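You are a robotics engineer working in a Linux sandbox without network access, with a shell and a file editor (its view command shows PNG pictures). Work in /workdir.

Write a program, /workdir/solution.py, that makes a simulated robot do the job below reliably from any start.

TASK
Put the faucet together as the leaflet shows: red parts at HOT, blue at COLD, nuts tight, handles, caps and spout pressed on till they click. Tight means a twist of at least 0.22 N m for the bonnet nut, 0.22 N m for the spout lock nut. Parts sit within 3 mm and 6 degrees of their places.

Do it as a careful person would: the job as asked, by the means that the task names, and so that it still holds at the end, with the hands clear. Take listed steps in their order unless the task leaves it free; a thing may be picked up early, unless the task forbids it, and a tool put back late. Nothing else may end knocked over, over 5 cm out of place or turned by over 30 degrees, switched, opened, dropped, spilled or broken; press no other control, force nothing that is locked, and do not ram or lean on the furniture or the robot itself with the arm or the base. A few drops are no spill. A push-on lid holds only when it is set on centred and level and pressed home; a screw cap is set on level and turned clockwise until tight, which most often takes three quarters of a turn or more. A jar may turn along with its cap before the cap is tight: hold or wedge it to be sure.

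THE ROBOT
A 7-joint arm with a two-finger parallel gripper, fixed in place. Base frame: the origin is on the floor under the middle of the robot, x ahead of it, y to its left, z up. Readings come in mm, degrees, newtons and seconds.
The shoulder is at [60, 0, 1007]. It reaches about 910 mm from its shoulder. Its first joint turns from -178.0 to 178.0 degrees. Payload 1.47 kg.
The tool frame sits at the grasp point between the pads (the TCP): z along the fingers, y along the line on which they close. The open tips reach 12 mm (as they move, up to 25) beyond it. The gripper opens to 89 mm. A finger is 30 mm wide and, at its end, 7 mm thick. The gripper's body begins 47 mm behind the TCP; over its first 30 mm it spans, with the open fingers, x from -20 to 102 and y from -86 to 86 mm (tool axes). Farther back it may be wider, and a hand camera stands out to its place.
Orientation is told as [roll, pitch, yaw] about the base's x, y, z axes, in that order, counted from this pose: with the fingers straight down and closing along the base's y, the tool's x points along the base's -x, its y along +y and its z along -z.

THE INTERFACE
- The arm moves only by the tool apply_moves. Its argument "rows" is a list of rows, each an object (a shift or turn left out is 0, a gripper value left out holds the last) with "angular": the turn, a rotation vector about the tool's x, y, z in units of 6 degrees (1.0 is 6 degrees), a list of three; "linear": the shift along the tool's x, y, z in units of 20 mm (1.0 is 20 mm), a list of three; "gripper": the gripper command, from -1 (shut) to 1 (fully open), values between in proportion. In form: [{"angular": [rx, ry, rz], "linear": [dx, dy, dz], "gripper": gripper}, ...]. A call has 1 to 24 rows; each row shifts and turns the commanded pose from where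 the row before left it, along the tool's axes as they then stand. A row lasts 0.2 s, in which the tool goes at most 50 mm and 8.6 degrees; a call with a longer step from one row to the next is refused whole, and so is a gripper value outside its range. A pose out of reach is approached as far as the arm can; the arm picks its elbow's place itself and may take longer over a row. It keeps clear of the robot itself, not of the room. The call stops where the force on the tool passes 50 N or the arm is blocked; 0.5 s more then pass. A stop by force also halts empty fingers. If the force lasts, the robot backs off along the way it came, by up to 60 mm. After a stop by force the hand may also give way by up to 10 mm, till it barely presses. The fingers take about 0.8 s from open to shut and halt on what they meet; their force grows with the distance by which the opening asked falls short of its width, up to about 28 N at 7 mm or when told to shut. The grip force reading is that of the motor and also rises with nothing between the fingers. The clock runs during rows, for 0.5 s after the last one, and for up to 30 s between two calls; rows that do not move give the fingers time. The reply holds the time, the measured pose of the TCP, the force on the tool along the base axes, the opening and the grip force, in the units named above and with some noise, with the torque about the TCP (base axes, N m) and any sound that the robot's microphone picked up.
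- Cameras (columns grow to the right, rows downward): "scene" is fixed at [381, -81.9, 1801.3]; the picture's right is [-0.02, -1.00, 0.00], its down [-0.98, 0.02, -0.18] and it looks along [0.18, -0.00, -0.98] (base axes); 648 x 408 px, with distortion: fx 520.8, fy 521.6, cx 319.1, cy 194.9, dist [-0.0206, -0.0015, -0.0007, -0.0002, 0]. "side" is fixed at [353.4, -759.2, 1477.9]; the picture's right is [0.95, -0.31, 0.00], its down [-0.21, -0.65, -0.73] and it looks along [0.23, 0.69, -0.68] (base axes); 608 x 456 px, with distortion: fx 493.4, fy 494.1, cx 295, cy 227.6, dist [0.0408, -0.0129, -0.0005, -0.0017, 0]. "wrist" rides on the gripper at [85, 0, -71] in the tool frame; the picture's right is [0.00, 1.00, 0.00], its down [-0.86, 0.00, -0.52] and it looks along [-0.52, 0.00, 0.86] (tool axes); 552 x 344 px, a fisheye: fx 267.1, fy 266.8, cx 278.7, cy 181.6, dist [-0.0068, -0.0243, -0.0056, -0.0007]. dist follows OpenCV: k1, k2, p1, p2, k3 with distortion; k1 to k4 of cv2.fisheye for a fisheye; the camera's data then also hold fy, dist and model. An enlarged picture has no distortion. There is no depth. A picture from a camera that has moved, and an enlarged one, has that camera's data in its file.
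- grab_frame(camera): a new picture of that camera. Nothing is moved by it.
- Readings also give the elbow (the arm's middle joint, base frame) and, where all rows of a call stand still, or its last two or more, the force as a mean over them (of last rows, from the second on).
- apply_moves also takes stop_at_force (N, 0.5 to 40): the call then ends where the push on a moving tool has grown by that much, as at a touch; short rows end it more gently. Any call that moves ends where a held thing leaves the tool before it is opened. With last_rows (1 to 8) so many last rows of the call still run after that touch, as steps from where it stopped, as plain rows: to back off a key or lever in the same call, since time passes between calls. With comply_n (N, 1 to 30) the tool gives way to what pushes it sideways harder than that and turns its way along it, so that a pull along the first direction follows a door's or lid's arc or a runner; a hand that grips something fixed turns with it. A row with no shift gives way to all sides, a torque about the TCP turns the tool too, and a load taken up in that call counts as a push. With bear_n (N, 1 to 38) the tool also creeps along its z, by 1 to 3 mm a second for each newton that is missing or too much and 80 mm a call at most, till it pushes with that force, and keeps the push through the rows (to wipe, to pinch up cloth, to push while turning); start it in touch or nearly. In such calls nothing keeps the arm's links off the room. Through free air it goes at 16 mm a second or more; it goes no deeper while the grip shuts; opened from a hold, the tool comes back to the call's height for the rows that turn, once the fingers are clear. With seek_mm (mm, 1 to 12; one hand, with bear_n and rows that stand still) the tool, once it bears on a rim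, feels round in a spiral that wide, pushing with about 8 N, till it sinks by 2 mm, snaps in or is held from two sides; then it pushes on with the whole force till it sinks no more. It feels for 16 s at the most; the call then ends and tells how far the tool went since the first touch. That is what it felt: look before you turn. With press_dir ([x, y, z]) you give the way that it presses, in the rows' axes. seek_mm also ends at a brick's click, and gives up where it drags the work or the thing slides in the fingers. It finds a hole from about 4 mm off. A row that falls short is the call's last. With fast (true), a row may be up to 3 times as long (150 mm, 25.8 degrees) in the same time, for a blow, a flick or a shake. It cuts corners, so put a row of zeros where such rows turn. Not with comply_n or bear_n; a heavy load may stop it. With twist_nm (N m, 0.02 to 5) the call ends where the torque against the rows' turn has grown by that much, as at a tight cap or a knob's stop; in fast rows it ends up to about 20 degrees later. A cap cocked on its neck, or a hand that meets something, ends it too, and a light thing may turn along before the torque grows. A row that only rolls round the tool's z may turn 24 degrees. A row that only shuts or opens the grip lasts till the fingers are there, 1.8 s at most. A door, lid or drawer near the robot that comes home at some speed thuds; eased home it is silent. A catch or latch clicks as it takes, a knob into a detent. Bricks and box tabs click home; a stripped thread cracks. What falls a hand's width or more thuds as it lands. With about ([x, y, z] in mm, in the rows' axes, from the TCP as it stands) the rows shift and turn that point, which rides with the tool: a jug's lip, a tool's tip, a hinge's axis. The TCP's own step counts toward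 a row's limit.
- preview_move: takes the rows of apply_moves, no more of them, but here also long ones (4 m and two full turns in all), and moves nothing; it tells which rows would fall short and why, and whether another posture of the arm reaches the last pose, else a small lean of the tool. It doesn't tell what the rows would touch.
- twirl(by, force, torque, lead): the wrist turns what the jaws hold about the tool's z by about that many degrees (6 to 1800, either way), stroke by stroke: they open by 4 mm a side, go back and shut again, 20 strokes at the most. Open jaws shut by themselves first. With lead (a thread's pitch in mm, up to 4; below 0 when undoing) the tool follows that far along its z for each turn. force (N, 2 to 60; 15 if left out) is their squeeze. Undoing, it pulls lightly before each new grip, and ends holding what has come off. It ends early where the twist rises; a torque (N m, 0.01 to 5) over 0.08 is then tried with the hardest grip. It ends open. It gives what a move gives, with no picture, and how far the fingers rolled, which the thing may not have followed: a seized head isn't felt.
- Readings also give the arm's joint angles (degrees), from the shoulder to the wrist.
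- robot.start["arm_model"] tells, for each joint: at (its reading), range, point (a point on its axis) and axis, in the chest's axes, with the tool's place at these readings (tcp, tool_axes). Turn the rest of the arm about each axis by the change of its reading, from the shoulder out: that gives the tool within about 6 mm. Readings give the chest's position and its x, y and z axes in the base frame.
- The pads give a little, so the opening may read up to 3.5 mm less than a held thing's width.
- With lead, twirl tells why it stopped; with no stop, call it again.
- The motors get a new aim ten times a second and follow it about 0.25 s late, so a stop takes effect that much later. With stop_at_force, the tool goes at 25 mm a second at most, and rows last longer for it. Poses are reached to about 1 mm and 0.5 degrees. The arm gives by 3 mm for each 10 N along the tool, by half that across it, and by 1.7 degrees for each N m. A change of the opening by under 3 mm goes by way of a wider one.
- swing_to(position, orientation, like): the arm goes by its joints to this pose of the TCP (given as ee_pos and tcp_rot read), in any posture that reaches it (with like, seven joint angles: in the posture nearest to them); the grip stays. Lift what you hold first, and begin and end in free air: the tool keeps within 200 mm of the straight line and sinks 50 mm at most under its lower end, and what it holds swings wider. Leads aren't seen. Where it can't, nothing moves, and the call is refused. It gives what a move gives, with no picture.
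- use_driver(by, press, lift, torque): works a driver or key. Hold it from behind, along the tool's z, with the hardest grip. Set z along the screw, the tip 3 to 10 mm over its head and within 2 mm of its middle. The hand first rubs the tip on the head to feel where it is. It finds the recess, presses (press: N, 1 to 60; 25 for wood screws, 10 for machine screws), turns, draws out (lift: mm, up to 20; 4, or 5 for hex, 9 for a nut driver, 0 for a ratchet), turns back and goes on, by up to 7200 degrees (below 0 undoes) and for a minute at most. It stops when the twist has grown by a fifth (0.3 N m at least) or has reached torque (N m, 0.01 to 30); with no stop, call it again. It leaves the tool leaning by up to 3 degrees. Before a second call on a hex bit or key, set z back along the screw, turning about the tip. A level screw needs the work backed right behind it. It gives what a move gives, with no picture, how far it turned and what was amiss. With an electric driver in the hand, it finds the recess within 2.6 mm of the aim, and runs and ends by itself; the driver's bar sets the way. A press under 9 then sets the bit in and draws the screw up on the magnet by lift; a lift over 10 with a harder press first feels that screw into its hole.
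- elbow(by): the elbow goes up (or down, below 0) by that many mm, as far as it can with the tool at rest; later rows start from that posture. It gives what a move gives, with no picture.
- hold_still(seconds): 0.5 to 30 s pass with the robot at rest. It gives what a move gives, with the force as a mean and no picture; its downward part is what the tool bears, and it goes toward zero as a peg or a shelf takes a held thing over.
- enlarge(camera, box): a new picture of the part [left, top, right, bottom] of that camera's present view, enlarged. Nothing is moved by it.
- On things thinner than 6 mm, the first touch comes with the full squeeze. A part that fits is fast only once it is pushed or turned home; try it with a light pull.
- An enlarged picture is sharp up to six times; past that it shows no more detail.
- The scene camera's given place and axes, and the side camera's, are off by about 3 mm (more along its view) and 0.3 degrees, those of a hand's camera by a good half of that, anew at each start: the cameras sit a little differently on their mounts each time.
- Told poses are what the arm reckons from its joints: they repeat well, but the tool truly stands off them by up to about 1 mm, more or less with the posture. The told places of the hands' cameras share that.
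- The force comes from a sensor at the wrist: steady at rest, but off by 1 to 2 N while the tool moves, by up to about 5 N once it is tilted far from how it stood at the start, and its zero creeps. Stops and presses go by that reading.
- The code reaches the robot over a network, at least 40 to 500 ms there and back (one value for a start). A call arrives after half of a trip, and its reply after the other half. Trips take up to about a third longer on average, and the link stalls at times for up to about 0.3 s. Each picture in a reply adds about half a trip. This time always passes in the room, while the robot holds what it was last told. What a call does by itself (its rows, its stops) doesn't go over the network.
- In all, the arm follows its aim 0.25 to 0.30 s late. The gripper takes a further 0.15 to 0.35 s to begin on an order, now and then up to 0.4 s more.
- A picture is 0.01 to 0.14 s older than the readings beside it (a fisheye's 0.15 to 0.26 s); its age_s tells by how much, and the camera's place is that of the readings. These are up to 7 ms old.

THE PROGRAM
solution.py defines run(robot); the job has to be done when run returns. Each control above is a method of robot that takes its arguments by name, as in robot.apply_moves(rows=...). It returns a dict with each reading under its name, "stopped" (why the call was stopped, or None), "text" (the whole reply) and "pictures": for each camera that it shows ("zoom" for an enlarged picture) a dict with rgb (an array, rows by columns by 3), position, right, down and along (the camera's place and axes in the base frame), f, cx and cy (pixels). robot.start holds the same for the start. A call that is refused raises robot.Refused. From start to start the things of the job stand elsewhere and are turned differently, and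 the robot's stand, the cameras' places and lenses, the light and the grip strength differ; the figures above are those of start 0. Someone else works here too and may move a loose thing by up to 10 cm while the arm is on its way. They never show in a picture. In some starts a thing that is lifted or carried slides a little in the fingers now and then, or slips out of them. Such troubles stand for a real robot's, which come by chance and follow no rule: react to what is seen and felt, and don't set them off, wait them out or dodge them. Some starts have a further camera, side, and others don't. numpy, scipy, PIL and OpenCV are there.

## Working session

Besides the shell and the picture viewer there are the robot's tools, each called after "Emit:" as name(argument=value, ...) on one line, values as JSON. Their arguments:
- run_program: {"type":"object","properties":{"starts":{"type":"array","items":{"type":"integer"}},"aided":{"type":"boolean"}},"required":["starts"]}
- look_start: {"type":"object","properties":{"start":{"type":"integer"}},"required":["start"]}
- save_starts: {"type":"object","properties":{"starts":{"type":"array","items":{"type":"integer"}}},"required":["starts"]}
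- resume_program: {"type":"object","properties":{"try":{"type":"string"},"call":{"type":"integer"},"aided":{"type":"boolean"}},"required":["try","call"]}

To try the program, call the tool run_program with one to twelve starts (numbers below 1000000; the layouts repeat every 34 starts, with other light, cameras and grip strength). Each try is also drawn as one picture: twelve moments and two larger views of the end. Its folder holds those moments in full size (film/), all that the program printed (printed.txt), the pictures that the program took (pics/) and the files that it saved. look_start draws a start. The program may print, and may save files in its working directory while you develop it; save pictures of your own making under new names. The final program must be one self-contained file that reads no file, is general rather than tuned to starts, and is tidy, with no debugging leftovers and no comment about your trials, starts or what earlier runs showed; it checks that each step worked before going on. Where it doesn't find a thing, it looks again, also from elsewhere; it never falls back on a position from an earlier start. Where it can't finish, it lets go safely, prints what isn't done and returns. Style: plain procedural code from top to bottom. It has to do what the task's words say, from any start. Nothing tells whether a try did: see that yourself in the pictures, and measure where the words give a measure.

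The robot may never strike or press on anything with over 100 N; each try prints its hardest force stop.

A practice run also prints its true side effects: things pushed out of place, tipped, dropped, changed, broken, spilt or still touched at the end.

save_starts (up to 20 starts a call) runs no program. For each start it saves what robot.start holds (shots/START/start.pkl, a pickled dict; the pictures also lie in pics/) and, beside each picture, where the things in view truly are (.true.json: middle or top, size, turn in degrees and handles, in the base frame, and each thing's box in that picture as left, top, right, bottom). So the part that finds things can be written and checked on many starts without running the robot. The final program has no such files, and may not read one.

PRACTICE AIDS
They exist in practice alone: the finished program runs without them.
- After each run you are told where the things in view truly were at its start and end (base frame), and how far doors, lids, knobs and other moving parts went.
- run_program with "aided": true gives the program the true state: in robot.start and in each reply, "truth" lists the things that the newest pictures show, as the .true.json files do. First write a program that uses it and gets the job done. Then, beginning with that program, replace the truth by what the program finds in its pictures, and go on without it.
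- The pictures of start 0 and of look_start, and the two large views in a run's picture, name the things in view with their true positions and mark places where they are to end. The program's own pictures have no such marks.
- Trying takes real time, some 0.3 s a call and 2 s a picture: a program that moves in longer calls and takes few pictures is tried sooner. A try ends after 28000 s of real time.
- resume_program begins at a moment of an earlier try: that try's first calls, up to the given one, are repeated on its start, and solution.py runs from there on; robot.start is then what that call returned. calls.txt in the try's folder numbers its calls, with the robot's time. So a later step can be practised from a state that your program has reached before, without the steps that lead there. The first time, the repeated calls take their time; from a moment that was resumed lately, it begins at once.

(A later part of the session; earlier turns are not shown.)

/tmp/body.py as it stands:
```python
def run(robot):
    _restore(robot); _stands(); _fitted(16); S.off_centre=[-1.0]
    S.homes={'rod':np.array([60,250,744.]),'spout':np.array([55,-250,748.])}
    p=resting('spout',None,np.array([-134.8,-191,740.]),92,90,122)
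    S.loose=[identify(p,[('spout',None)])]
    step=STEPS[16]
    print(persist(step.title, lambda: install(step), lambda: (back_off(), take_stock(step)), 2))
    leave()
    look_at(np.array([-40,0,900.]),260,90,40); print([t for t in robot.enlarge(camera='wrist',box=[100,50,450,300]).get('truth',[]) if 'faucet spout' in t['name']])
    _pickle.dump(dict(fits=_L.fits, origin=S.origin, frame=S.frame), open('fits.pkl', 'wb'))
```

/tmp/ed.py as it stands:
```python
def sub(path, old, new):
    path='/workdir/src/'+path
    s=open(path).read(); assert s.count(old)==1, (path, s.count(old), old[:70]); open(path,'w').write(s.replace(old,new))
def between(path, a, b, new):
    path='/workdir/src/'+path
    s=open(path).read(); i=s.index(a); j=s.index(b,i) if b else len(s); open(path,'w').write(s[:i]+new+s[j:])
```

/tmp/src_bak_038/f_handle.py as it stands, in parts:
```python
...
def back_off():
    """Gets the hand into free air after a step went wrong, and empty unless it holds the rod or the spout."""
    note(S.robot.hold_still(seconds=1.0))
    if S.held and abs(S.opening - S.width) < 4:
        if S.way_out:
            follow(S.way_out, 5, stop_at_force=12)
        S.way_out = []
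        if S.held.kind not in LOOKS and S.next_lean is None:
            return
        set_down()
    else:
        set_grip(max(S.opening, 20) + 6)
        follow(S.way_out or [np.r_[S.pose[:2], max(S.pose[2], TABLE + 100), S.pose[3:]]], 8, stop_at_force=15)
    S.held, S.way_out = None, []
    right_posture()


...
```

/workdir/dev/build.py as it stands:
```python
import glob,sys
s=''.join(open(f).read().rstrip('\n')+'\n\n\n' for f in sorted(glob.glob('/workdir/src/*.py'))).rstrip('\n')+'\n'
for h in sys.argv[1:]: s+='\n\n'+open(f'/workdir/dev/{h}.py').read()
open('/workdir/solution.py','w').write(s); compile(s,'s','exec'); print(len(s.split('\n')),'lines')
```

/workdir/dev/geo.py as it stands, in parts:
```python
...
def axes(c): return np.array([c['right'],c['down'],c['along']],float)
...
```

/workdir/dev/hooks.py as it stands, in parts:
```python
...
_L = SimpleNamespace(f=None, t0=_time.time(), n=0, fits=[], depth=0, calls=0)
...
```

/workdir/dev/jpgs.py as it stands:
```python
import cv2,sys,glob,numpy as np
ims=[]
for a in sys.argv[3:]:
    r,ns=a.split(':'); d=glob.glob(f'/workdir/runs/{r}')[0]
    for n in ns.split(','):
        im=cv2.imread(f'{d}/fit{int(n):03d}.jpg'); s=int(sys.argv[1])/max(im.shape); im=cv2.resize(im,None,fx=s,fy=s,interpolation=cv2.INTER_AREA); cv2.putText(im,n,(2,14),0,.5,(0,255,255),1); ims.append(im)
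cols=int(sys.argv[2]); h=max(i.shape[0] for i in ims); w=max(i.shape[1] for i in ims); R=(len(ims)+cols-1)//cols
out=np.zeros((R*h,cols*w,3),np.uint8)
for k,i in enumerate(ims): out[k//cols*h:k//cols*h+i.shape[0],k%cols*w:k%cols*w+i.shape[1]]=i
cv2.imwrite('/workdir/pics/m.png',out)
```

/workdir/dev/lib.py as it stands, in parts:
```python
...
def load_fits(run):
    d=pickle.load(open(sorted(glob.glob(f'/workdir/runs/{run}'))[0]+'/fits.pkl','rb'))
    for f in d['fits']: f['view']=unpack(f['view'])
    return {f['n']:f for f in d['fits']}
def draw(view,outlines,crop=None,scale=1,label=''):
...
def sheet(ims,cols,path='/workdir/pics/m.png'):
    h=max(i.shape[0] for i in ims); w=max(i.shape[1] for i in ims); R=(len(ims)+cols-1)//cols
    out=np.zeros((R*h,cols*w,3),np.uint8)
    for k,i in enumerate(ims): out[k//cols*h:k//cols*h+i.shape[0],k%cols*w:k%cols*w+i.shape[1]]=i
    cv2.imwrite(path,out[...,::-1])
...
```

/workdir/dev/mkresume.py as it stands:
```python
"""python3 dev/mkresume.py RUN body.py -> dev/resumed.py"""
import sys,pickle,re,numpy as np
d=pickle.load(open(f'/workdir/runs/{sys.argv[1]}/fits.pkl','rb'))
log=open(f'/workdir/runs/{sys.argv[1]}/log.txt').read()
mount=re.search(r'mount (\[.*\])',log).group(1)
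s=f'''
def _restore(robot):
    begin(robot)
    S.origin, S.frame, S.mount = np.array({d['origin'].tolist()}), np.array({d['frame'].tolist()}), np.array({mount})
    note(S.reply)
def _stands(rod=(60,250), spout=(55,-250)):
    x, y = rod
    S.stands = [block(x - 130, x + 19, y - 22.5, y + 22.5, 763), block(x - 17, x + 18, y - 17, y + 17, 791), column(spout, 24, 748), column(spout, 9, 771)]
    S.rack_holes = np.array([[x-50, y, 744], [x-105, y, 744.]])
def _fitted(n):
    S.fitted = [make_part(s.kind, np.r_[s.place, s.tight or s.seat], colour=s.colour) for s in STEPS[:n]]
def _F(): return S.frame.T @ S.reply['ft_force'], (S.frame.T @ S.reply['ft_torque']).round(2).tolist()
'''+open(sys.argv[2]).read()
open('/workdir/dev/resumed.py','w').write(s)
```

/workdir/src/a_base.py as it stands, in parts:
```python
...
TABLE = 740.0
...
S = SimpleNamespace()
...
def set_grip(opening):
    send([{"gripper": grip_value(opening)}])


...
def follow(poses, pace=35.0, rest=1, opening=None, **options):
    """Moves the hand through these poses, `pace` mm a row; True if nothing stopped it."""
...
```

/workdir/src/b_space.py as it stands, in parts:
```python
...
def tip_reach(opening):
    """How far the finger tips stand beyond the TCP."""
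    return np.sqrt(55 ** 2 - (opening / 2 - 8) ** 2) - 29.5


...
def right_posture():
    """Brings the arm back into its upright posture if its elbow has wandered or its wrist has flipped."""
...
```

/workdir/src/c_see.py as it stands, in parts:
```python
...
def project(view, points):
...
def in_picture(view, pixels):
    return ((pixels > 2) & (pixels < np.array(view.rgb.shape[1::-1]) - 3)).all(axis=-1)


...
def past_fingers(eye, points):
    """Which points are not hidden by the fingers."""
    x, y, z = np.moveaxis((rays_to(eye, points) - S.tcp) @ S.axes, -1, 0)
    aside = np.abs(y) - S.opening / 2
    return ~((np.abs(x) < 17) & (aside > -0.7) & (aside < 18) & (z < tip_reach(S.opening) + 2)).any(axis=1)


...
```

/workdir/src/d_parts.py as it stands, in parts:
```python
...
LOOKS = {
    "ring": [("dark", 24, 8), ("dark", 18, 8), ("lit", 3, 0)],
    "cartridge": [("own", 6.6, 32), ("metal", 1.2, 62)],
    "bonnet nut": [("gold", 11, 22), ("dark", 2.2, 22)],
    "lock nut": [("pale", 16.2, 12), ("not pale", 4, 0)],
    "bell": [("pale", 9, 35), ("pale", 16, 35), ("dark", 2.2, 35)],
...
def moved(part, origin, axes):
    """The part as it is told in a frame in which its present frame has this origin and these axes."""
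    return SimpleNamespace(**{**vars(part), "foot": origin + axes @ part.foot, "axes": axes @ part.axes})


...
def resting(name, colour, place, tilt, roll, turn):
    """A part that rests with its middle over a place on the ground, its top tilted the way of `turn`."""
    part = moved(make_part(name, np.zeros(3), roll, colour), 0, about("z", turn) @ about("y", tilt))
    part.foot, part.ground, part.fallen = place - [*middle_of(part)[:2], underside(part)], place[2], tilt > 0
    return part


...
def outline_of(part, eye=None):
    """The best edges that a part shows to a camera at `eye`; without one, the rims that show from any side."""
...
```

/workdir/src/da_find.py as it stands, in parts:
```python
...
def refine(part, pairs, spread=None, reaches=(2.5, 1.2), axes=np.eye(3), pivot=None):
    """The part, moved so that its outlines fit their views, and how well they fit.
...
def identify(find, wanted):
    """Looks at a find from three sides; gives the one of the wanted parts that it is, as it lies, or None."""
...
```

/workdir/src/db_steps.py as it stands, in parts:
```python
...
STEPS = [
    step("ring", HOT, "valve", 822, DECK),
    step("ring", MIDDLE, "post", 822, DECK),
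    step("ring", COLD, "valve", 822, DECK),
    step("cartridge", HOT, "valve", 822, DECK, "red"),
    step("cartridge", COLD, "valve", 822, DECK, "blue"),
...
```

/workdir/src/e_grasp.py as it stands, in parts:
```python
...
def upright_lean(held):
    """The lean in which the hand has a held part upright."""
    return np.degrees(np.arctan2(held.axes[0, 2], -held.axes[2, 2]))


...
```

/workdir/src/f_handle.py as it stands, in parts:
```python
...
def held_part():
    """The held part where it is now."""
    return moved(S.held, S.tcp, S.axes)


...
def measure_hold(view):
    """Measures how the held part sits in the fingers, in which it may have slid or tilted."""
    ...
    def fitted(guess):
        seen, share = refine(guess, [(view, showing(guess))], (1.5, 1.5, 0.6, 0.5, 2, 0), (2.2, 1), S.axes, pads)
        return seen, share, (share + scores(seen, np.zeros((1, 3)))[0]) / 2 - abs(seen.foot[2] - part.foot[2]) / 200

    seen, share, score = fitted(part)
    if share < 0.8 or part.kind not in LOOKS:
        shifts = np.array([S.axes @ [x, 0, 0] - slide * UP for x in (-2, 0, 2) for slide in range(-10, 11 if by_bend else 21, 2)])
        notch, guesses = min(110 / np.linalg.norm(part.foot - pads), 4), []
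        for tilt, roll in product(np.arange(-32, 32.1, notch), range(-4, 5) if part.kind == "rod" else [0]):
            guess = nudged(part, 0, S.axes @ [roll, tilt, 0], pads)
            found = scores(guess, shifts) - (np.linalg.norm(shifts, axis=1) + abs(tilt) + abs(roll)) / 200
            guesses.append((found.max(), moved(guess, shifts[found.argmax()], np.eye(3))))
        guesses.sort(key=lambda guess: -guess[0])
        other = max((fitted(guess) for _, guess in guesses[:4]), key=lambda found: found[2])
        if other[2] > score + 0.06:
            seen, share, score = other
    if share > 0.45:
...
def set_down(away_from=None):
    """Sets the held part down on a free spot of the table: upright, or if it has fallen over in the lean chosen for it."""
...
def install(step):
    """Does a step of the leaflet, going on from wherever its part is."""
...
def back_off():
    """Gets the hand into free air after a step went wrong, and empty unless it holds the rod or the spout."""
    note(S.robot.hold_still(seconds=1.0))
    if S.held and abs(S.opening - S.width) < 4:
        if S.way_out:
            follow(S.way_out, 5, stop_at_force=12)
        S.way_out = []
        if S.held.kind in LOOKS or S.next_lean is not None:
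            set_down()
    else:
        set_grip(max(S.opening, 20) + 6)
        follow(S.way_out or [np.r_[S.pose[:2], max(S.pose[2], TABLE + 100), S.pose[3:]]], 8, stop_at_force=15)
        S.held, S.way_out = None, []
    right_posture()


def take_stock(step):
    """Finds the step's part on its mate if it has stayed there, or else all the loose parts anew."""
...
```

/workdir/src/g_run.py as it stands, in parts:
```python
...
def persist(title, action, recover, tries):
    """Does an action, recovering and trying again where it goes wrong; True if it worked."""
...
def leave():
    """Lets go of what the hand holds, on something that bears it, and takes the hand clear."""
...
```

```bash
cd /workdir; cut -c1-230 runs/052_start68/log.txt | tail -50
```

```text
  1320   identify 1  spout mid [-134.8 -191.   754. ] tilt 92 facing 122 under 740.0 score 0.60 ->  spout mid [-134.5 -190.9  753.7] tilt 93 facing 122 under 740.0 score 0.69 26s
  1320  == STEP spout on the middle post real 28 calls 6
  1320   pick spout [ -64.  -219.3  757.5] pose [-110.4 -146.9  772.4  -58.    61. ] side -10 slack 14  spout mid [-134.5 -190.9  753.7] tilt 93 facing 122 under 740.0 score 0.69 depth 5 hold (21, 73, 0) next None
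  1342     fit 2 look_closely spout at [ -64.8 -218.8  757.5] d [0.2 0.5 0. ] rot [-0.   0.   0.1] share 0.81 n 115
  1349   picked open 20.8 grip 27.6 held [28.4 -1.  82.7] j [-25.1, 57.5, 22.6, 108.6, 55.3, -65.5, -27.0]
  1361     fit 3 fitted spout at [ -1.5  -0.5 872.5] d [ 1.6  1.3 -1.5] rot [-0.5  1.8 -0. ] share 0.57 n 70
  1361     fit 4 fitted spout at [  1.4   2.1 869. ] d [-0.1  0.3  0.2] rot [-0.3 -0.1 -0. ] share 0.59 n 74
  1361     fit 5 fitted spout at [  9.   13.8 872.7] d [0.7 0.2 0.1] rot [-0.2  0.2 -0. ] share 0.64 n 67
  1361     fit 6 fitted spout at [ -1.7  -1.8 873.2] d [-0.7  0.8 -0.2] rot [0.1 0.1 0. ] share 0.51 n 70
  1361     fit 7 fitted spout at [ -0.    1.6 871. ] d [-0.2  1.1  0.6] rot [-0.4 -0.8  0. ] share 0.63 n 70
  1361     fit 8 measure_mate post at [ -0.1   0.2 798. ] d [-0.1  0.2  0. ] rot [0. 0. 0.] share 1.00 n 34
  1365    settle miss [-0.2 -0.1  2.7  0.2 -0.1] pose [ -10.9  -16.9  943.7 -123.2  -33.7]
  1367    lower 4 gap 31.4 F [ 1.4  0.7 -2.2] xy [-0.3  0.3] 
  1370     fit 9 fitted spout at [ -1.   -1.4 871.7] d [ 1.1  0.7 -0.7] rot [-0.3  1.7  0. ] share 0.68 n 65
  1370     fit 10 fitted spout at [ -1.1  -1.5 871.8] d [0.9 0.6 0.1] rot [-0.6  0.1  0. ] share 0.68 n 66
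  1370     fit 11 fitted spout at [ -1.   -1.3 871.7] d [ 0.5  0.7 -0.5] rot [-0.2  1.2 -0. ] share 0.69 n 65
  1370     fit 12 fitted spout at [ -1.4  -1.7 872.7] d [ 1.2  0.7 -0.7] rot [-0.5  1.   0. ] share 0.73 n 63
  1370     fit 13 fitted spout at [  1.    1.8 869.6] d [ 0.8  0.7 -0.4] rot [-0.3  0.5 -0. ] share 0.68 n 68
  1370     fit 14 measure_mate post at [  0.2   0.1 798. ] d [0.2 0.1 0. ] rot [0. 0. 0.] share 1.00 n 33
  1376    settle miss [-0.  -0.5  0.2  0.4  0. ] pose [ -10.7  -18.3  943.1 -123.2  -35.4]
  1378    lower 4 gap 31.7 F [ 1.3  1.2 -1.8] xy [-0.7  0.2] 
  1381     fit 15 fitted spout at [ -0.3  -0.5 872. ] d [-0.1  0.  -0.4] rot [-0.3  0.2  0. ] share 0.79 n 68
  1381     fit 16 fitted spout at [ -0.2   0.  871.9] d [ 0.6  0.2 -0.4] rot [-0.3  0.8 -0. ] share 0.78 n 68
  1381     fit 17 fitted spout at [  2.6   4.5 868.1] d [ 0.6  0.3 -0.6] rot [-0.2  0.5  0. ] share 0.68 n 74
  1381     fit 18 fitted spout at [  0.3   0.2 871.3] d [ 0.3 -0.1 -0.4] rot [-0.2  1.1 -0. ] share 0.67 n 69
  1381     fit 19 fitted spout at [  5.6   8.1 864.8] d [-0.  -0.2  0.4] rot [ 0.1 -0.2  0. ] share 0.58 n 77
  1381     fit 20 measure_mate post at [  0.1   0.2 798. ] d [0.1 0.2 0. ] rot [0. 0. 0.] share 1.00 n 40
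  1387    settle miss [-0.3 -0.2  0.7 -0.  -0.1] pose [ -10.3  -17.3  942.7 -123.2  -35.6]
  1388    lower 4 gap 32.2 F [ 1.4  1.  -1.5] xy [0.6 1.1] 
  1392     fit 21 fitted spout at [ -0.7  -0.3 870.8] d [0.2 0.4 0.2] rot [-0.6  0.2  0. ] share 0.83 n 65
  1392     fit 22 fitted spout at [ -0.7  -0.3 870.9] d [ 1.   0.4 -0.2] rot [-0.5  0.6 -0. ] share 0.78 n 65
  1392     fit 23 fitted spout at [ -0.6  -0.5 870.9] d [-0.6  0.3  0.5] rot [-0.5 -0.5 -0. ] share 0.78 n 65
  1392     fit 24 fitted spout at [ -0.7  -0.3 870.9] d [ 0.8  0.4 -1. ] rot [-0.5  1.6  0. ] share 0.78 n 65
  1392     fit 25 fitted spout at [ -1.3  -1.3 871.6] d [0.1 0.4 0.2] rot [-0.4 -0.5  0. ] share 0.80 n 66
  1392     fit 26 measure_mate post at [  0.1   0.1 798. ] d [0.1 0.1 0. ] rot [0. 0. 0.] share 1.00 n 36
  1395    settle miss [ 0.2 -0.1  3.2 -0.1 -0.1] pose [ -11.5  -19.9  942.9 -123.2  -35.8]
  1398    lower 4 gap 5.9 F [ 1.   0.9 -2.5] xy [-0.1 -0.3] 
  1401    lower 11 gap 2.9 F [0.2 1.7 0.2] xy [-0.3 -0.6] 
  1403    lower 3 gap 2.9 F [ 0.8  1.8 -1.5] xy [-0.6 -0.8] 
  1410    ease left -7.7 push [-1.4  1.4 12.5]
  1411    lower 3 gap 1.5 F [1.1 1.2 0.4] xy [-0.   1.2] 
  1424     fit 27 seen_on_mate spout at [ -0.4   1.2 826.6] d [-0.4  1.2 -1.4] rot [0.  0.  0.9] share 0.68 n 120
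  1424   pick spout [ -0.4   1.2 826.6] pose [-14.   10.5 944.7 -31.1  24. ] side 0 slack 14
  1429     fit 28 look_closely spout at [ -1.6   1.  826.6] d [-0.2 -0.1  0. ] rot [ 0.   0.  -0.7] share 0.91 n 104
  1435   picked open 20.8 grip 27.5 held [-33.1   0.9 115.1] j [39.3, 34.4, -56.0, 99.1, 27.4, 39.9, 8.0]
  1443    ease left -0.2 push [-0.6  0.2 -2.7]
  1450     ~ ['heard: snap'] F [ 4.7 -2.  -0.7] open 20.8 pose [-17.   -0.4 945.1  -0.2  24.1]
  1450    lower 4 gap -1.5 F [ 4.7 -2.  -0.7] xy [-0.2 -0.8] click
  1457     fit 29 seen_on_mate spout at [  0.2   0.  826.8] d [ 0.2  0.  -1.2] rot [0.  0.  0.4] share 0.82 n 112
```

```bash
cd /workdir; cat > /tmp/t2.py <<'E'
exec(open('/workdir/dev/lib.py').read())
F=load_fits('052_start68')
first=[f for n,f in F.items() if f['who']=='fitted' and (n-1 not in F or F[n-1]['who']!='fitted')]
held0=moved(first[0]['part'],-first[0]['axes'].T@first[0]['tcp'],first[0]['axes'].T)
last=F[21]; print('final',moved(last['seen'],-last['axes'].T@last['tcp'],last['axes'].T).foot,'prior',held0.foot)
ims=[]
for spread,reaches in (((1.5,1.5,0.6,0.5,2,0),(2.2,1)),((1.5,1.5,0.6,3,2,3),(2.2,1)),((1,1,1,3,3,3),(3,2,1))):
  for f in first:
    S.tcp,S.axes,S.opening=f['tcp'],f['axes'],f['opening']; S.width=21
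    view,part=f['view'],moved(held0,S.tcp,S.axes)
    pads=S.tcp+(tip_reach(S.width)-16)*S.axes[:,2]
    def showing(guess):
        outline=outline_of(guess,view.eye)
        return outline[past_fingers(view.eye, outline[:, :3]) & in_picture(view, project(view, outline[:, :3]))]
    seen,share=refine(part,[(view,showing(part))],spread,reaches,S.axes,pads)
    h=moved(seen,-S.axes.T@S.tcp,S.axes.T)
    print(f['n'],h.foot,'%.2f %.1f'%(share,upright_lean(h)))
  ims.append(draw(view,[showing(seen)],scale=500/view.rgb.shape[0]))
sheet(ims,3)
E
python3 /tmp/t2.py
```

```text
final [31.21  1.33 80.38] prior [28.37 -1.   82.75]
3 [29.95  0.28 81.26] 0.59 -33.7
9 [30.46  0.04 81.29] 0.57 -34.0
15 [29.03 -0.11 82.08] 0.54 -32.9
21 [28.68 -0.07 82.4 ] 0.49 -32.8
3 [29.82  1.61 81.48] 0.81 -33.7
9 [30.32  1.43 81.38] 0.84 -33.8
15 [30.21  1.54 81.21] 0.83 -34.0
21 [30.57  1.65 81.33] 0.80 -34.0
3 [29.99  1.68 80.99] 0.80 -34.1
9 [30.37  1.48 81.14] 0.86 -34.0
15 [30.41  1.51 80.78] 0.86 -34.3
21 [30.72  1.7  80.9 ] 0.83 -34.4
```

View /workdir/pics/m.png

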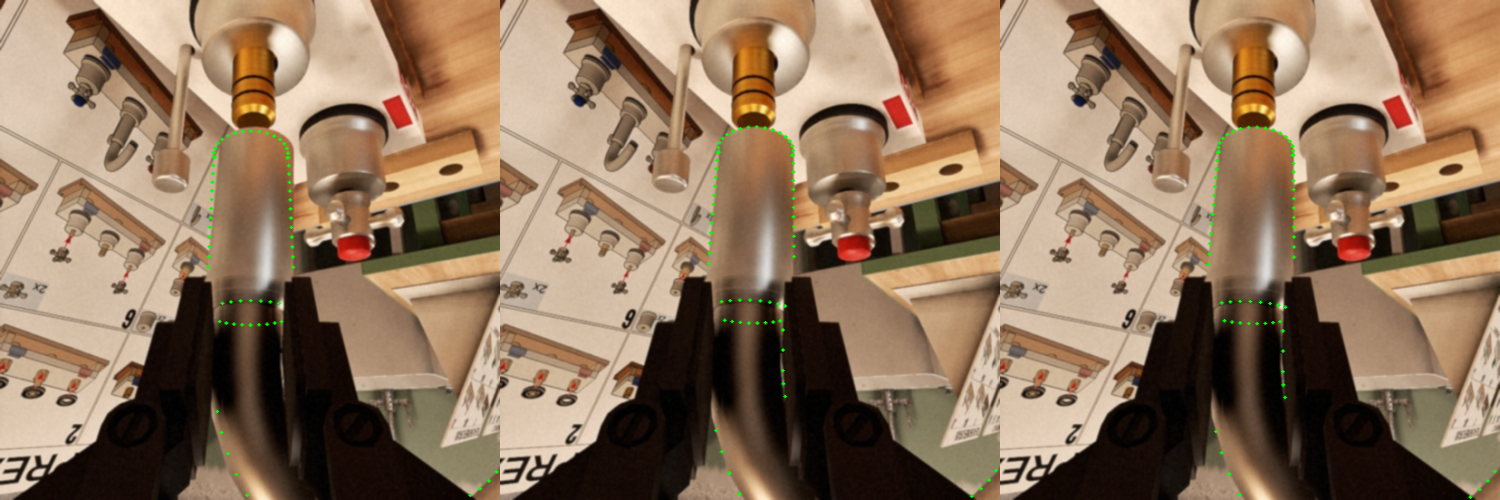

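```bash
cd /workdir; cat > /tmp/e1.py <<'E'
exec(open('/tmp/ed.py').read())
sub('f_handle.py','''        seen, share = refine(guess, [(view, showing(guess))], (1.5, 1.5, 0.6, 0.5, 2, 0), (2.2, 1), S.axes, pads)''',
'''        spread = (1.5, 1.5, 0.6, 3, 2, 3) if part.fallen else (1.5, 1.5, 0.6, 0.5, 2, 0)
        seen, share = refine(guess, [(view, showing(guess))], spread, (2.2, 1), S.axes, pads)''')
E
python3 /tmp/e1.py; grep -n "STEP spout\|identify\|pick spout\|!!" runs/038_start70/log.txt | tail -14 | cut -c1-240; grep -n "identify" runs/035_start13/log.txt | tail -2 | cut -c1-240
```

```text
233:  1024  == STEP spout on the middle post real 691 calls 337
234:  1024   pick spout [  54.6 -249.9  748. ] pose [  38.1 -249.4  866.1   -0.1   24. ] side 0 slack 14
239:  1048  !! install Trouble the arm was stopped on its way | pose [-89.7 -56.4 871.7   0.3  24.4] open 0.0
244:  1112   identify 111  spout mid [-101.6 -108.6  754. ] tilt 92 facing 0 under 740.0 score 0.97 ->  spout mid [ -73.5 -106.5  753.5] tilt 93 facing 126 under 740.0 score 0.73 25s
246:  1112  == STEP spout on the middle post real 761 calls 373
247:  1112   pick spout [ -73.4 -182.6  756.7] pose [-111.3 -129.9  768.4  -53.8   61. ] side -6 slack 8  spout mid [ -73.5 -106.5  753.5] tilt 93 facing 126 under 740.0 score 0.73 depth 7 hold (28, 52, 0) next None
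275:  1369   identify 110  spout mid [-274.1    6.6  753.9] tilt 92 facing 0 under 740.0 score 0.98 -> None 16s
277:  1392   identify 111  spout mid [-129.2 -125.8  753.9] tilt 92 facing 0 under 740.0 score 0.97 ->  spout mid [-144.1 -145.   754.5] tilt 94 facing 117 under 740.0 score 0.58 18s
```

```bash
cd /workdir; awk '$2>1105 && $2<1122' runs/038_start70/calls.txt; grep "deck" runs/038_start70/log.txt | head -1; cat > /tmp/mkbody.py <<'E'
import sys
x,y,turn=map(float,sys.argv[1:4])
open('/tmp/body.py','w').write(f'''def run(robot):
    _restore(robot); _stands(); _fitted(16); S.off_centre=[-1.0]
    S.homes={{'rod':np.array([60,250,744.]),'spout':np.array([55,-250,748.])}}
    p=resting('spout',None,np.array([{x},{y},740.]),92,90,{turn})
    S.loose=[identify(p,[('spout',None)])]
    step=STEPS[16]
    print(persist(step.title, lambda: install(step), lambda: (back_off(), take_stock(step)), 3))
    leave()
    _pickle.dump(dict(fits=_L.fits, origin=S.origin, frame=S.frame), open('fits.pkl', 'wb'))
''')
E
python3 /tmp/mkbody.py -144 -145 117; python3 dev/mkresume.py 035_start13 /tmp/body.py; python3 dev/build.py hooks resumed
```

```text
456 1108.0 s apply_moves
457 1108.1 s enlarge
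458 1112.4 s apply_moves
459 1112.5 s enlarge
    18  deck [484.  384.1   0. ] 45.1 shoulder [-571.4   28.8 1007. ] mount [-1.31, -1.04, 0.53, -0.17, 0.32, -0.08]
1963 lines
```

Emit:
resume_program(try="035_start13", call=576)

```text
start 13: the program ran to its end; ended at 2235 s after 440 calls; force stops 0; side effects: none; picture: runs/053_start13/film.png
truly, at the start (base frame, mm): base ring middle [294.0, 242.0, 744.0], turned -59.0 degrees; base ring middle [441.0, 181.0, 744.0], turned 21.0 degrees; base ring middle [576.0, -16.0, 744.0], turned 178.0 degrees; red cartridge middle [396.0, 280.0, 771.0], turned 57.0 degrees; tall trim bell middle [405.0, 433.0, 757.0], turned -54.0 degrees; blue cartridge middle [326.0, 372.0, 771.0], turned 111.0 degrees; tall trim bell middle [517.0, 46.0, 757.0], turned 54.0 degrees; low spout collar middle [509.0, 227.0, 751.0], turned -42.0 degrees; lift rod middle [421.0, 534.0, 805.0], turned -45.0 degrees; bonnet nut middle [372.0, 217.0, 751.0], turned 30.0 degrees; cross handle middle [264.0, 410.0, 753.0], turned -58.0 degrees; red index cap middle [426.0, 338.0, 747.0], turned -148.0 degrees; bonnet nut middle [475.0, 110.0, 751.0], turned -44.0 degrees; cross handle middle [573.0, 107.0, 753.0], turned -53.0 degrees; blue index cap middle [523.0, 141.0, 747.0], turned -111.0 degrees; spout lock nut middle [454.0, 267.0, 746.0], turned -45.0 degrees
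truly, at the end (base frame, mm): base ring middle [555.0, 315.0, 802.0], turned -73.0 degrees; base ring middle [483.0, 387.0, 802.0], turned 37.0 degrees; base ring middle [626.0, 243.0, 802.0], turned -152.0 degrees; red cartridge middle [484.0, 387.0, 829.0], turned 60.0 degrees; tall trim bell middle [483.0, 386.0, 823.0], turned -70.0 degrees; blue cartridge middle [626.0, 243.0, 829.0], turned 80.0 degrees; tall trim bell middle [626.0, 243.0, 823.0], turned 72.0 degrees; low spout collar middle [555.0, 315.0, 817.0], turned -37.0 degrees; lift rod middle [582.0, 341.0, 813.0], turned -68.0 degrees; bonnet nut middle [483.0, 387.0, 823.0], turned 21.0 degrees; cross handle middle [483.0, 387.0, 859.0], turned -45.0 degrees; red index cap middle [483.0, 387.0, 874.0], turned -136.0 degrees; bonnet nut middle [627.0, 243.0, 823.0], turned -55.0 degrees; cross handle middle [627.0, 243.0, 859.0], turned -43.0 degrees; blue index cap middle [627.0, 243.0, 874.0], turned -106.0 degrees; spout lock nut middle [555.0, 315.0, 812.0], turned -59.0 degrees
spout on the middle post: the spout did not go on
spout on the middle post: the arm was stopped on its way
spout on the middle post: there is no room to take the spout
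False
```

```bash
cd /workdir; cut -c1-230 runs/053_start13/log.txt | grep -v "fitted spout"| tail -40
```

```text
  1839   pick spout [-188.5   15.3  757.7] pose [-215.3  -52.6  772.5   66.6    0. ] side 0 slack 15  spout mid [-171.9  -58.9  753.7] tilt 93 facing -113 under 740.0 score 0.69 depth 7 hold (21, 73, 0) next 0
  1858     fit 62 look_closely spout at [-189.4   14.5  757.7] d [0.2 0.2 0. ] rot [-0.  -0.   0.3] share 0.75 n 150
  1864   picked open 28.0 grip 21.8 held [72.8 -2.4 14.9] j [35.3, 9.2, -16.5, 144.0, 6.6, 27.2, -98.7]
  1878   set down  spout mid [-166.1    9.9  754.4] tilt 93 facing 74 under 740.9 score 0.69 pose [-122.     9.1  838.3 -105.5    0.1] j [72.1, 13.2, -42.3, 127.8, 12.9, 43.2, 81.7]
  1889   identify 63  spout mid [-166.1    9.9  754.4] tilt 93 facing 74 under 740.9 score 0.69 ->  spout mid [-170.4    9.9  753.1] tilt 92 facing 75 under 740.0 score 0.71 24s
  1889   pick spout [-143.   -61.   756.4] pose [-121.9    8.9  772.2   75.1    0. ] side 0 slack 15  spout mid [-170.4    9.9  753.1] tilt 92 facing 75 under 740.0 score 0.71 depth 7 hold (21, 73, 0) next 0
  1908     fit 64 look_closely spout at [-143.6  -61.3  756.4] d [-0.6 -0.3  0. ] rot [-0.  -0.  -0.2] share 0.76 n 147
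  1914   picked open 27.5 grip 21.8 held [-73.3  -2.4  16. ] j [67.4, 22.7, -36.3, 129.1, 23.9, 34.5, -106.8]
  1930   set down  spout mid [-165.   -59.8  753.2] tilt 92 facing -114 under 740.1 score 0.71 pose [-212.7  -51.   838.9 -114.4    0.1] j [109.1, 34.8, -92.0, 138.5, 45.4, 53.0, 54.8]
  1934  swing from [133.3, 20.7, -123.0, 111.8, 17.7, 80.2, -15.0]
  1937  swung True [26.1, -13.1, 0.9, 113.8, 0.3, 79.4, -5.5]
  1951   identify 65  spout mid [-165.   -59.8  753.2] tilt 92 facing -114 under 740.1 score 0.71 ->  spout mid [-168.3  -57.6  754.1] tilt 93 facing -114 under 740.0 score 0.70 29s
  1951   pick spout [-184.7   16.7  757.7] pose [-211.7  -51.   771.8   66.4    0. ] side 0 slack 15  spout mid [-168.3  -57.6  754.1] tilt 93 facing -114 under 740.0 score 0.70 depth 7 hold (21, 73, 0) next 0
  1971     fit 66 look_closely spout at [-185.    16.8  757.7] d [-0.2  0.1  0. ] rot [-0. -0.  0.] share 0.66 n 151
  1978   picked open 27.5 grip 21.9 held [72.5 -2.4 14.6] j [12.0, 9.2, 6.5, 143.7, -1.6, 27.0, -91.3]
  1992   set down  spout mid [-165.1   18.8  754.8] tilt 94 facing 76 under 740.4 score 0.70 pose [-121.6   20.6  837.8 -104.2    0.4] j [44.4, 9.4, -12.5, 128.9, 2.5, 41.6, 89.5]
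  2004   identify 67  spout mid [-165.1   18.8  754.8] tilt 94 facing 76 under 740.4 score 0.70 ->  spout mid [-168.9   20.9  753.6] tilt 93 facing 77 under 740.0 score 0.70 22s
  2004   pick spout [-139.   -49.1  757.3] pose [-120.4   21.5  772.2   77.1    0. ] side 0 slack 15  spout mid [-168.9   20.9  753.6] tilt 93 facing 77 under 740.0 score 0.70 depth 7 hold (21, 73, 0) next 0
  2023     fit 68 look_closely spout at [-139.7  -49.5  757.3] d [-0.7 -0.5  0. ] rot [-0.   0.  -0.4] share 0.73 n 147
  2028   picked open 28.0 grip 21.2 held [-72.8  -2.4  14.9] j [42.5, 18.3, -10.4, 130.2, 6.4, 32.0, -93.9]
  2044   set down  spout mid [-164.9  -48.9  753.7] tilt 93 facing -113 under 739.8 score 0.70 pose [-212.6  -41.5  838.1 -113.5   -0.1] j [68.1, -2.7, -48.3, 142.7, -3.0, 39.0, 90.9]
  2055   identify 69  spout mid [-164.9  -48.9  753.7] tilt 93 facing -113 under 739.8 score 0.70 ->  spout mid [-168.2  -46.5  753.2] tilt 92 facing -113 under 740.0 score 0.65 21s
  2055   pick spout [-185.9   27.5  756.2] pose [-211.8  -40.8  772.    67.4    0. ] side 0 slack 15  spout mid [-168.2  -46.5  753.2] tilt 92 facing -113 under 740.0 score 0.65 depth 7 hold (21, 73, 0) next 0
  2073     fit 70 look_closely spout at [-186.4   26.7  756.2] d [-0.5  0.2  0. ] rot [-0.  -0.   0.5] share 0.69 n 150
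  2079   picked open 27.5 grip 22.2 held [73.  -2.4 15.8] j [64.0, 12.1, -42.0, 143.8, 17.2, 28.2, -105.3]
  2094   set down  spout mid [-165.7   29.5  753.3] tilt 92 facing 77 under 739.9 score 0.65 pose [-121.8   31.3  837.2 -102.8   -0.1] j [103.9, 30.3, -74.2, 127.1, 38.9, 50.7, 63.1]
  2098  swing from [152.7, 24.0, -131.6, 116.2, 17.8, 80.9, -15.8]
  2101  swung True [26.7, -13.3, 0.3, 114.0, 0.2, 79.2, -5.6]
  2115   identify 71  spout mid [-165.7   29.5  753.3] tilt 92 facing 77 under 739.9 score 0.65 ->  spout mid [-169.4   29.8  753.6] tilt 93 facing 78 under 740.0 score 0.70 27s
  2115   pick spout [-138.8  -39.8  757.3] pose [-120.9   30.9  772.2   77.7    0. ] side 0 slack 15  spout mid [-169.4   29.8  753.6] tilt 93 facing 78 under 740.0 score 0.70 depth 7 hold (21, 73, 0) next 0
  2133     fit 72 look_closely spout at [-139.4  -40.   757.3] d [-0.6 -0.1  0. ] rot [-0.   0.  -0.3] share 0.80 n 147
  2140   picked open 27.5 grip 22.0 held [-72.6  -2.4  15. ] j [23.4, 17.9, 9.5, 130.8, -5.5, 31.5, -85.0]
  2156   set down  spout mid [-164.7  -40.8  753.7] tilt 93 facing -112 under 740.1 score 0.70 pose [-213.8  -33.1  838.6 -112.     0.2] j [43.1, -2.8, -22.0, 143.4, -2.0, 39.2, 89.9]
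  2167   identify 73  spout mid [-164.7  -40.8  753.7] tilt 93 facing -112 under 740.1 score 0.70 ->  spout mid [-167.7  -37.1  753.6] tilt 93 facing -111 under 740.0 score 0.69 22s
  2167   pick spout [-187.4   36.4  757. ] pose [-211.3  -32.5  771.9   69.     0. ] side 0 slack 15  spout mid [-167.7  -37.1  753.6] tilt 93 facing -111 under 740.0 score 0.69 depth 7 hold (21, 73, 0) next 0
  2185     fit 74 look_closely spout at [-188.    35.6  757. ] d [-0.6  0.2  0. ] rot [0.  0.  0.2] share 0.77 n 150
  2191   picked open 27.5 grip 22.1 held [73.1 -2.4 15. ] j [39.0, 8.6, -17.1, 144.9, 5.6, 27.0, -96.9]
  2206   set down  spout mid [-165.    39.7  754. ] tilt 93 facing 78 under 740.1 score 0.69 pose [-120.8   42.3  837.2 -101.6   -0.1] j [74.2, 11.5, -40.2, 129.4, 11.2, 42.2, 83.1]
  2217   identify 75  spout mid [-165.    39.7  754. ] tilt 93 facing 78 under 740.1 score 0.69 ->  spout mid [-168.7   40.1  753.2] tilt 92 facing 79 under 740.0 score 0.69 22s
  2217  !! install Trouble there is no room to take the spout | pose [-163.6   75.   929.9   88.2  -12.1] open 88.5
```

```bash
cd /workdir; cut -c1-230 runs/053_start13/log.txt | grep -v "settle\|measure_mate" | awk '$1<1839' | awk '/fitted spout/{if(p)next;p=1;print;next}{p=0;print}' | head -70
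```

```text
  1325   identify 1  spout mid [-144. -145.  754.] tilt 92 facing 117 under 740.0 score 0.60 ->  spout mid [-143.8 -144.9  753.9] tilt 93 facing 116 under 740.0 score 0.69 24s
  1325  == STEP spout on the middle post real 801 calls 6
  1325   pick spout [ -76.7 -180.9  758. ] pose [-114.9 -103.9  772.9  -64.3   61. ] side -10 slack 14  spout mid [-143.8 -144.9  753.9] tilt 93 facing 116 under 740.0 score 0.69 depth 5 hold (21, 73, 0) next None
  1346     fit 2 look_closely spout at [ -77.5 -178.4  758. ] d [ 0.3 -0.5  0. ] rot [-0. -0.  0.] share 0.73 n 115
  1352   picked open 21.2 grip 21.6 held [28.2 -1.  82.4] j [101.9, 77.9, -59.3, 118.4, 149.5, -6.0, -53.3]
  1361     fit 3 fitted spout at [ -0.1   0.3 871.9] d [ 0.4 -0.4  0.6] rot [ 1.3 -0.4  1.4] share 0.47 n 70
  1366    lower 4 gap 33.2 F [-0.9  0.4 -3. ] xy [-0.4  0.3] 
  1369     fit 9 fitted spout at [  0.7  -0.2 871.4] d [-0.2 -0.4  0.1] rot [ 0.3  0.2 -1.1] share 0.58 n 66
  1375    lower 4 gap 33.3 F [-1.8  0.3 -1.9] xy [-1.1 -0.8] 
  1378     fit 15 fitted spout at [  0.7   0.2 871.9] d [-0.5 -0.3  0.2] rot [-0.2 -0.5 -0.5] share 0.67 n 69
  1382    lower 4 gap 33.6 F [-1.  -0.  -3.1] xy [0.7 0.3] 
  1386     fit 21 fitted spout at [  0.3  -0.9 872.1] d [-0.  -0.4 -0. ] rot [-0.   0.1 -0.9] share 0.64 n 69
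  1392    lower 4 gap 33.3 F [-1.3  0.2 -2.5] xy [-0.8 -1.6] 
  1394     fit 27 fitted spout at [ -0.5  -0.4 872. ] d [-0.2  0.1 -0.1] rot [-1.   0.3 -0.6] share 0.64 n 72
  1398    lower 4 gap 33.4 F [-1.3  0.1 -2.6] xy [ 1.4 -0.9] 
  1401     fit 33 fitted spout at [  0.5  -0.6 871.9] d [ 0.3 -0.4 -0.3] rot [-0.4  0.5 -1.4] share 0.57 n 70
  1405    lower 4 gap 34.1 F [-1.3  0.2 -2.3] xy [-1.4  0.7] 
  1408     fit 39 fitted spout at [  0.1   0.  871.5] d [-0.5 -0.   0.6] rot [ 0.1 -0.7  0.6] share 0.61 n 66
  1414    lower 4 gap 33.6 F [-1.6  0.1 -2. ] xy [1.  1.8] 
  1417     fit 45 fitted spout at [ -0.6  -1.7 872. ] d [ 0.9 -0.4 -0.4] rot [-0.1  0.7 -1. ] share 0.61 n 66
  1422    lower 4 gap 33.9 F [-1.1  0.4 -2.3] xy [-1.3 -1.8] 
  1423  !! install Trouble the spout did not go on | pose [ -14.6  -18.1  959.6 -122.9  -24.4] open 20.8
  1437  swing from [132.8, 27.9, -122.3, 113.5, 23.7, 82.9, -20.3]
  1437  swung False [132.8, 27.9, -122.3, 113.5, 23.7, 82.9, -20.3]
  1437  swing from [132.8, 27.9, -122.3, 113.5, 23.7, 82.9, -20.3]
  1437  swung False [132.8, 27.9, -122.3, 113.5, 23.7, 82.9, -20.3]
  1445  swing from [97.8, -44.9, -38.2, 147.1, 94.7, -49.4, -97.6]
  1445  swung False [97.8, -44.9, -38.2, 147.1, 94.7, -49.4, -97.6]
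  1445  swing from [97.8, -44.9, -38.2, 147.1, 94.7, -49.4, -97.6]
  1445  swung False [97.8, -44.9, -38.2, 147.1, 94.7, -49.4, -97.6]
  1455  swing from [137.5, -44.0, -84.4, 88.4, 153.4, -78.1, -47.3]
  1455  swung False [137.5, -44.0, -84.4, 88.4, 153.4, -78.1, -47.3]
  1455  swing from [137.5, -44.0, -84.4, 88.4, 153.4, -78.1, -47.3]
  1455  swung False [137.5, -44.0, -84.4, 88.4, 153.4, -78.1, -47.3]
  1464  swing from [159.4, -28.7, -93.8, 100.8, 122.4, -88.1, -70.3]
  1464  swung False [159.4, -28.7, -93.8, 100.8, 122.4, -88.1, -70.3]
  1464  swing from [159.4, -28.7, -93.8, 100.8, 122.4, -88.1, -70.3]
  1464  swung False [159.4, -28.7, -93.8, 100.8, 122.4, -88.1, -70.3]
  1476  swing from [98.2, -25.7, -46.4, 133.8, 98.1, -32.3, -100.5]
  1476  swung False [98.2, -25.7, -46.4, 133.8, 98.1, -32.3, -100.5]
  1476  swing from [98.2, -25.7, -46.4, 133.8, 98.1, -32.3, -100.5]
  1476  swung False [98.2, -25.7, -46.4, 133.8, 98.1, -32.3, -100.5]
  1486  swing from [164.2, -52.7, -94.5, 61.6, 144.1, -87.9, -49.5]
  1486  swung False [164.2, -52.7, -94.5, 61.6, 144.1, -87.9, -49.5]
  1486  swing from [164.2, -52.7, -94.5, 61.6, 144.1, -87.9, -49.5]
  1486  swung False [164.2, -52.7, -94.5, 61.6, 144.1, -87.9, -49.5]
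  1488     ~ ['out of reach, approached as far as the arm can: row 1'] F [-1.3  0.1 -3.3] open 20.8 pose [-100.1  -18.1 1059.9 -124.9  -24.3]
  1501  swing from [157.9, -42.9, -91.6, 81.9, 136.8, -94.8, -143.8]
  1501  swung False [157.9, -42.9, -91.6, 81.9, 136.8, -94.8, -143.8]
  1501  swing from [157.9, -42.9, -91.6, 81.9, 136.8, -94.8, -143.8]
  1501  swung False [157.9, -42.9, -91.6, 81.9, 136.8, -94.8, -143.8]
  1509  swing from [100.9, -45.0, -40.3, 145.1, 95.5, -51.4, -98.7]
  1509  swung False [100.9, -45.0, -40.3, 145.1, 95.5, -51.4, -98.7]
  1509  swing from [100.9, -45.0, -40.3, 145.1, 95.5, -51.4, -98.7]
  1509  swung False [100.9, -45.0, -40.3, 145.1, 95.5, -51.4, -98.7]
  1519  swing from [137.7, -45.0, -83.9, 88.1, 152.7, -78.7, -47.2]
  1519  swung False [137.7, -45.0, -83.9, 88.1, 152.7, -78.7, -47.2]
  1519  swing from [137.7, -45.0, -83.9, 88.1, 152.7, -78.7, -47.2]
  1519  swung False [137.7, -45.0, -83.9, 88.1, 152.7, -78.7, -47.2]
  1528  swing from [159.9, -28.2, -94.8, 100.4, 122.7, -87.8, -70.4]
  1528  swung False [159.9, -28.2, -94.8, 100.4, 122.7, -87.8, -70.4]
  1528  swing from [159.9, -28.2, -94.8, 100.4, 122.7, -87.8, -70.4]
  1528  swung False [159.9, -28.2, -94.8, 100.4, 122.7, -87.8, -70.4]
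  1541  swing from [93.9, -24.0, -43.4, 133.9, 99.6, -29.9, -100.7]
  1541  swung False [93.9, -24.0, -43.4, 133.9, 99.6, -29.9, -100.7]
  1541  swing from [93.9, -24.0, -43.4, 133.9, 99.6, -29.9, -100.7]
  1541  swung False [93.9, -24.0, -43.4, 133.9, 99.6, -29.9, -100.7]
  1550     ~ ['heard: thud', 'stopped in row 17: the held thing left the tool; the commanded pose is now the measured one'] F [-1.8  0.4  0.5] open 0.0 pose [-100.4  -16.8 1049.5 -124.9  -24.3]
  1568  swing from [158.6, -40.9, -94.8, 80.7, 139.4, -93.9, -146.0]
  1572  swung True [26.7, -13.3, 0.3, 113.9, 0.2, 79.2, -5.5]
```

```bash
cd /workdir; grep "fitted spout" runs/053_start13/log.txt | head -10 | cut -c1-160;  python3 dev/jpgs.py 500 3 053_start13:2,3,9 | tail -1
```

```text
  1361     fit 3 fitted spout at [ -0.1   0.3 871.9] d [ 0.4 -0.4  0.6] rot [ 1.3 -0.4  1.4] share 0.47 n 70
  1361     fit 4 fitted spout at [  1.    1.7 868.3] d [-0.1 -0.4  0. ] rot [-0.3 -0.2 -0.5] share 0.55 n 78
  1361     fit 5 fitted spout at [  1.5   2.7 868.6] d [ 0.6 -0.4 -0.2] rot [ 0.2  0.2 -0.1] share 0.53 n 77
  1361     fit 6 fitted spout at [  1.    1.8 868.8] d [-0.3 -0.4  0.3] rot [ 0.2 -0.4 -0.1] share 0.49 n 77
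  1361     fit 7 fitted spout at [ -0.2  -0.3 868.4] d [ 0.2 -0.6  0.1] rot [-0.8 -0.  -1.5] share 0.45 n 78
  1369     fit 9 fitted spout at [  0.7  -0.2 871.4] d [-0.2 -0.4  0.1] rot [ 0.3  0.2 -1.1] share 0.58 n 66
  1369     fit 10 fitted spout at [  3.6   3.7 871.3] d [ 0.3 -0.7 -0.3] rot [ 0.3  0.4 -1.5] share 0.63 n 67
  1369     fit 11 fitted spout at [  1.3   0.4 871.7] d [ 0.7 -0.6 -0.3] rot [ 1.   0.7 -0.3] share 0.55 n 66
  1369     fit 12 fitted spout at [  5.    5.7 871.5] d [-0.1 -0.8  0.2] rot [ 0.7  0.2 -0.9] share 0.61 n 64
  1369     fit 13 fitted spout at [  0.8  -0.4 871.4] d [-0.1 -0.6  0. ] rot [ 0.2  0.3 -1.6] share 0.58 n 66
```

View /workdir/pics/m.png

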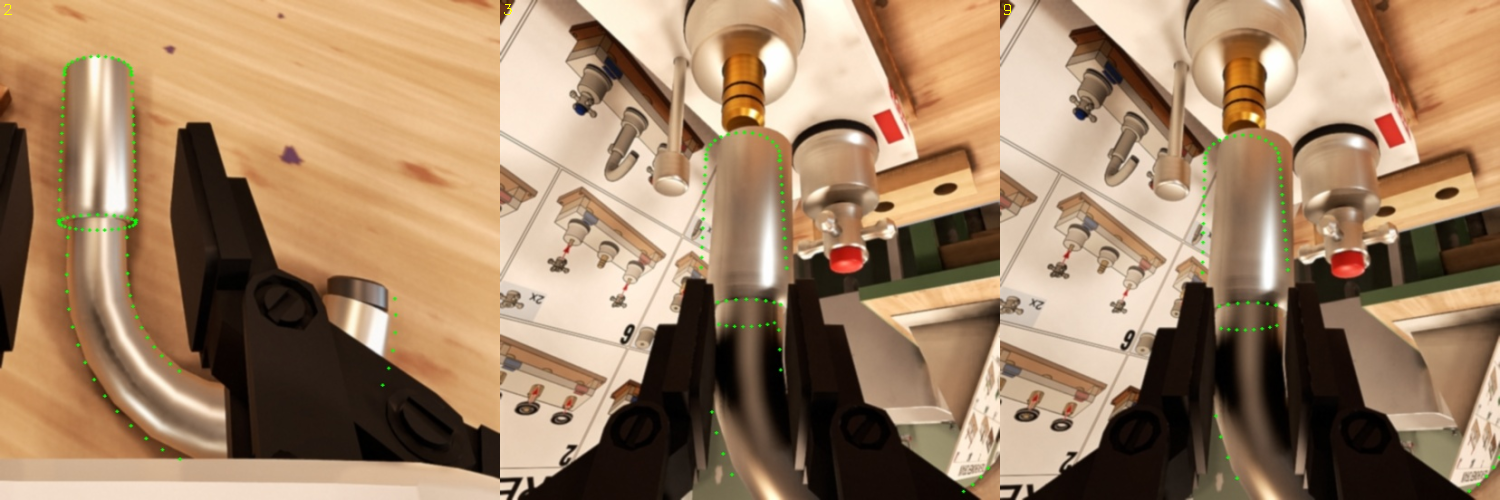

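```bash
cd /workdir; cat > /tmp/e1.py <<'E'
exec(open('/tmp/ed.py').read())
sub('f_handle.py','''range(-4, 5) if part.kind == "rod" else [0]''','''range(-5, 6) if part.kind == "rod" or part.fallen else [0]''')
sub('f_handle.py','''        if S.held.kind in LOOKS or S.next_lean is not None:
            set_down()
    else:
        set_grip(max(S.opening, 20) + 6)
        follow(S.way_out or [np.r_[S.pose[:2], max(S.pose[2], TABLE + 100), S.pose[3:]]], 8, stop_at_force=15)
        S.held, S.way_out = None, []
    right_posture()''','''        if S.held.kind not in LOOKS and S.next_lean is None:
            return
        set_down()
    else:
        set_grip(max(S.opening, 20) + 6)
        follow(S.way_out or [np.r_[S.pose[:2], max(S.pose[2], TABLE + 100), S.pose[3:]]], 8, stop_at_force=15)
    S.held, S.way_out = None, []
    right_posture()''')
E
python3 /tmp/e1.py; cat > /tmp/t2.py <<'E'
exec(open('/workdir/dev/lib.py').read())
import time
ims=[]
for run in sys.argv[1:]:
  F=load_fits(run)
  first=[f for n,f in F.items() if f['who']=='fitted' and (n-1 not in F or F[n-1]['who']!='fitted')][:5]
  held0=moved(first[0]['part'],-first[0]['axes'].T@first[0]['tcp'],first[0]['axes'].T); print(held0.foot)
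  for f in first:
    S.tcp,S.axes,S.opening=f['tcp'],f['axes'],f['opening']; S.width=21; S.held=held0; S.off_centre=[]
    t=time.time(); measure_hold(f['view']); h=S.held
    print(f['n'],h.foot,'%.1f'%(upright_lean(h)),h.axes[1,2].round(3),'%.1fs'%(time.time()-t))
  view=f['view']; outline=outline_of(held_part(),view.eye)
  ims.append(draw(view,[outline[past_fingers(view.eye, outline[:, :3])]],scale=600/view.rgb.shape[0]))
sheet(ims,3)
E
python3 /tmp/t2.py 052_start68 053_start13
```

```text
[28.37 -1.   82.75]
3 [28.42  2.   84.9 ] -30.4 -0.048 0.6s
9 [30.32  1.43 81.38] -33.8 -0.036 0.6s
15 [30.21  1.54 81.21] -34.0 -0.038 0.6s
21 [30.57  1.65 81.33] -34.0 -0.036 0.6s
[28.25 -1.   82.42]
3 [29.57  3.11 86.79] -29.9 -0.033 0.6s
9 [31.7   3.17 82.44] -35.9 -0.033 0.6s
15 [29.79  4.15 87.55] -31.5 -0.051 0.6s
21 [29.82  4.25 86.46] -30.3 -0.044 0.6s
27 [29.58  4.88 86.48] -30.8 -0.059 0.6s
```

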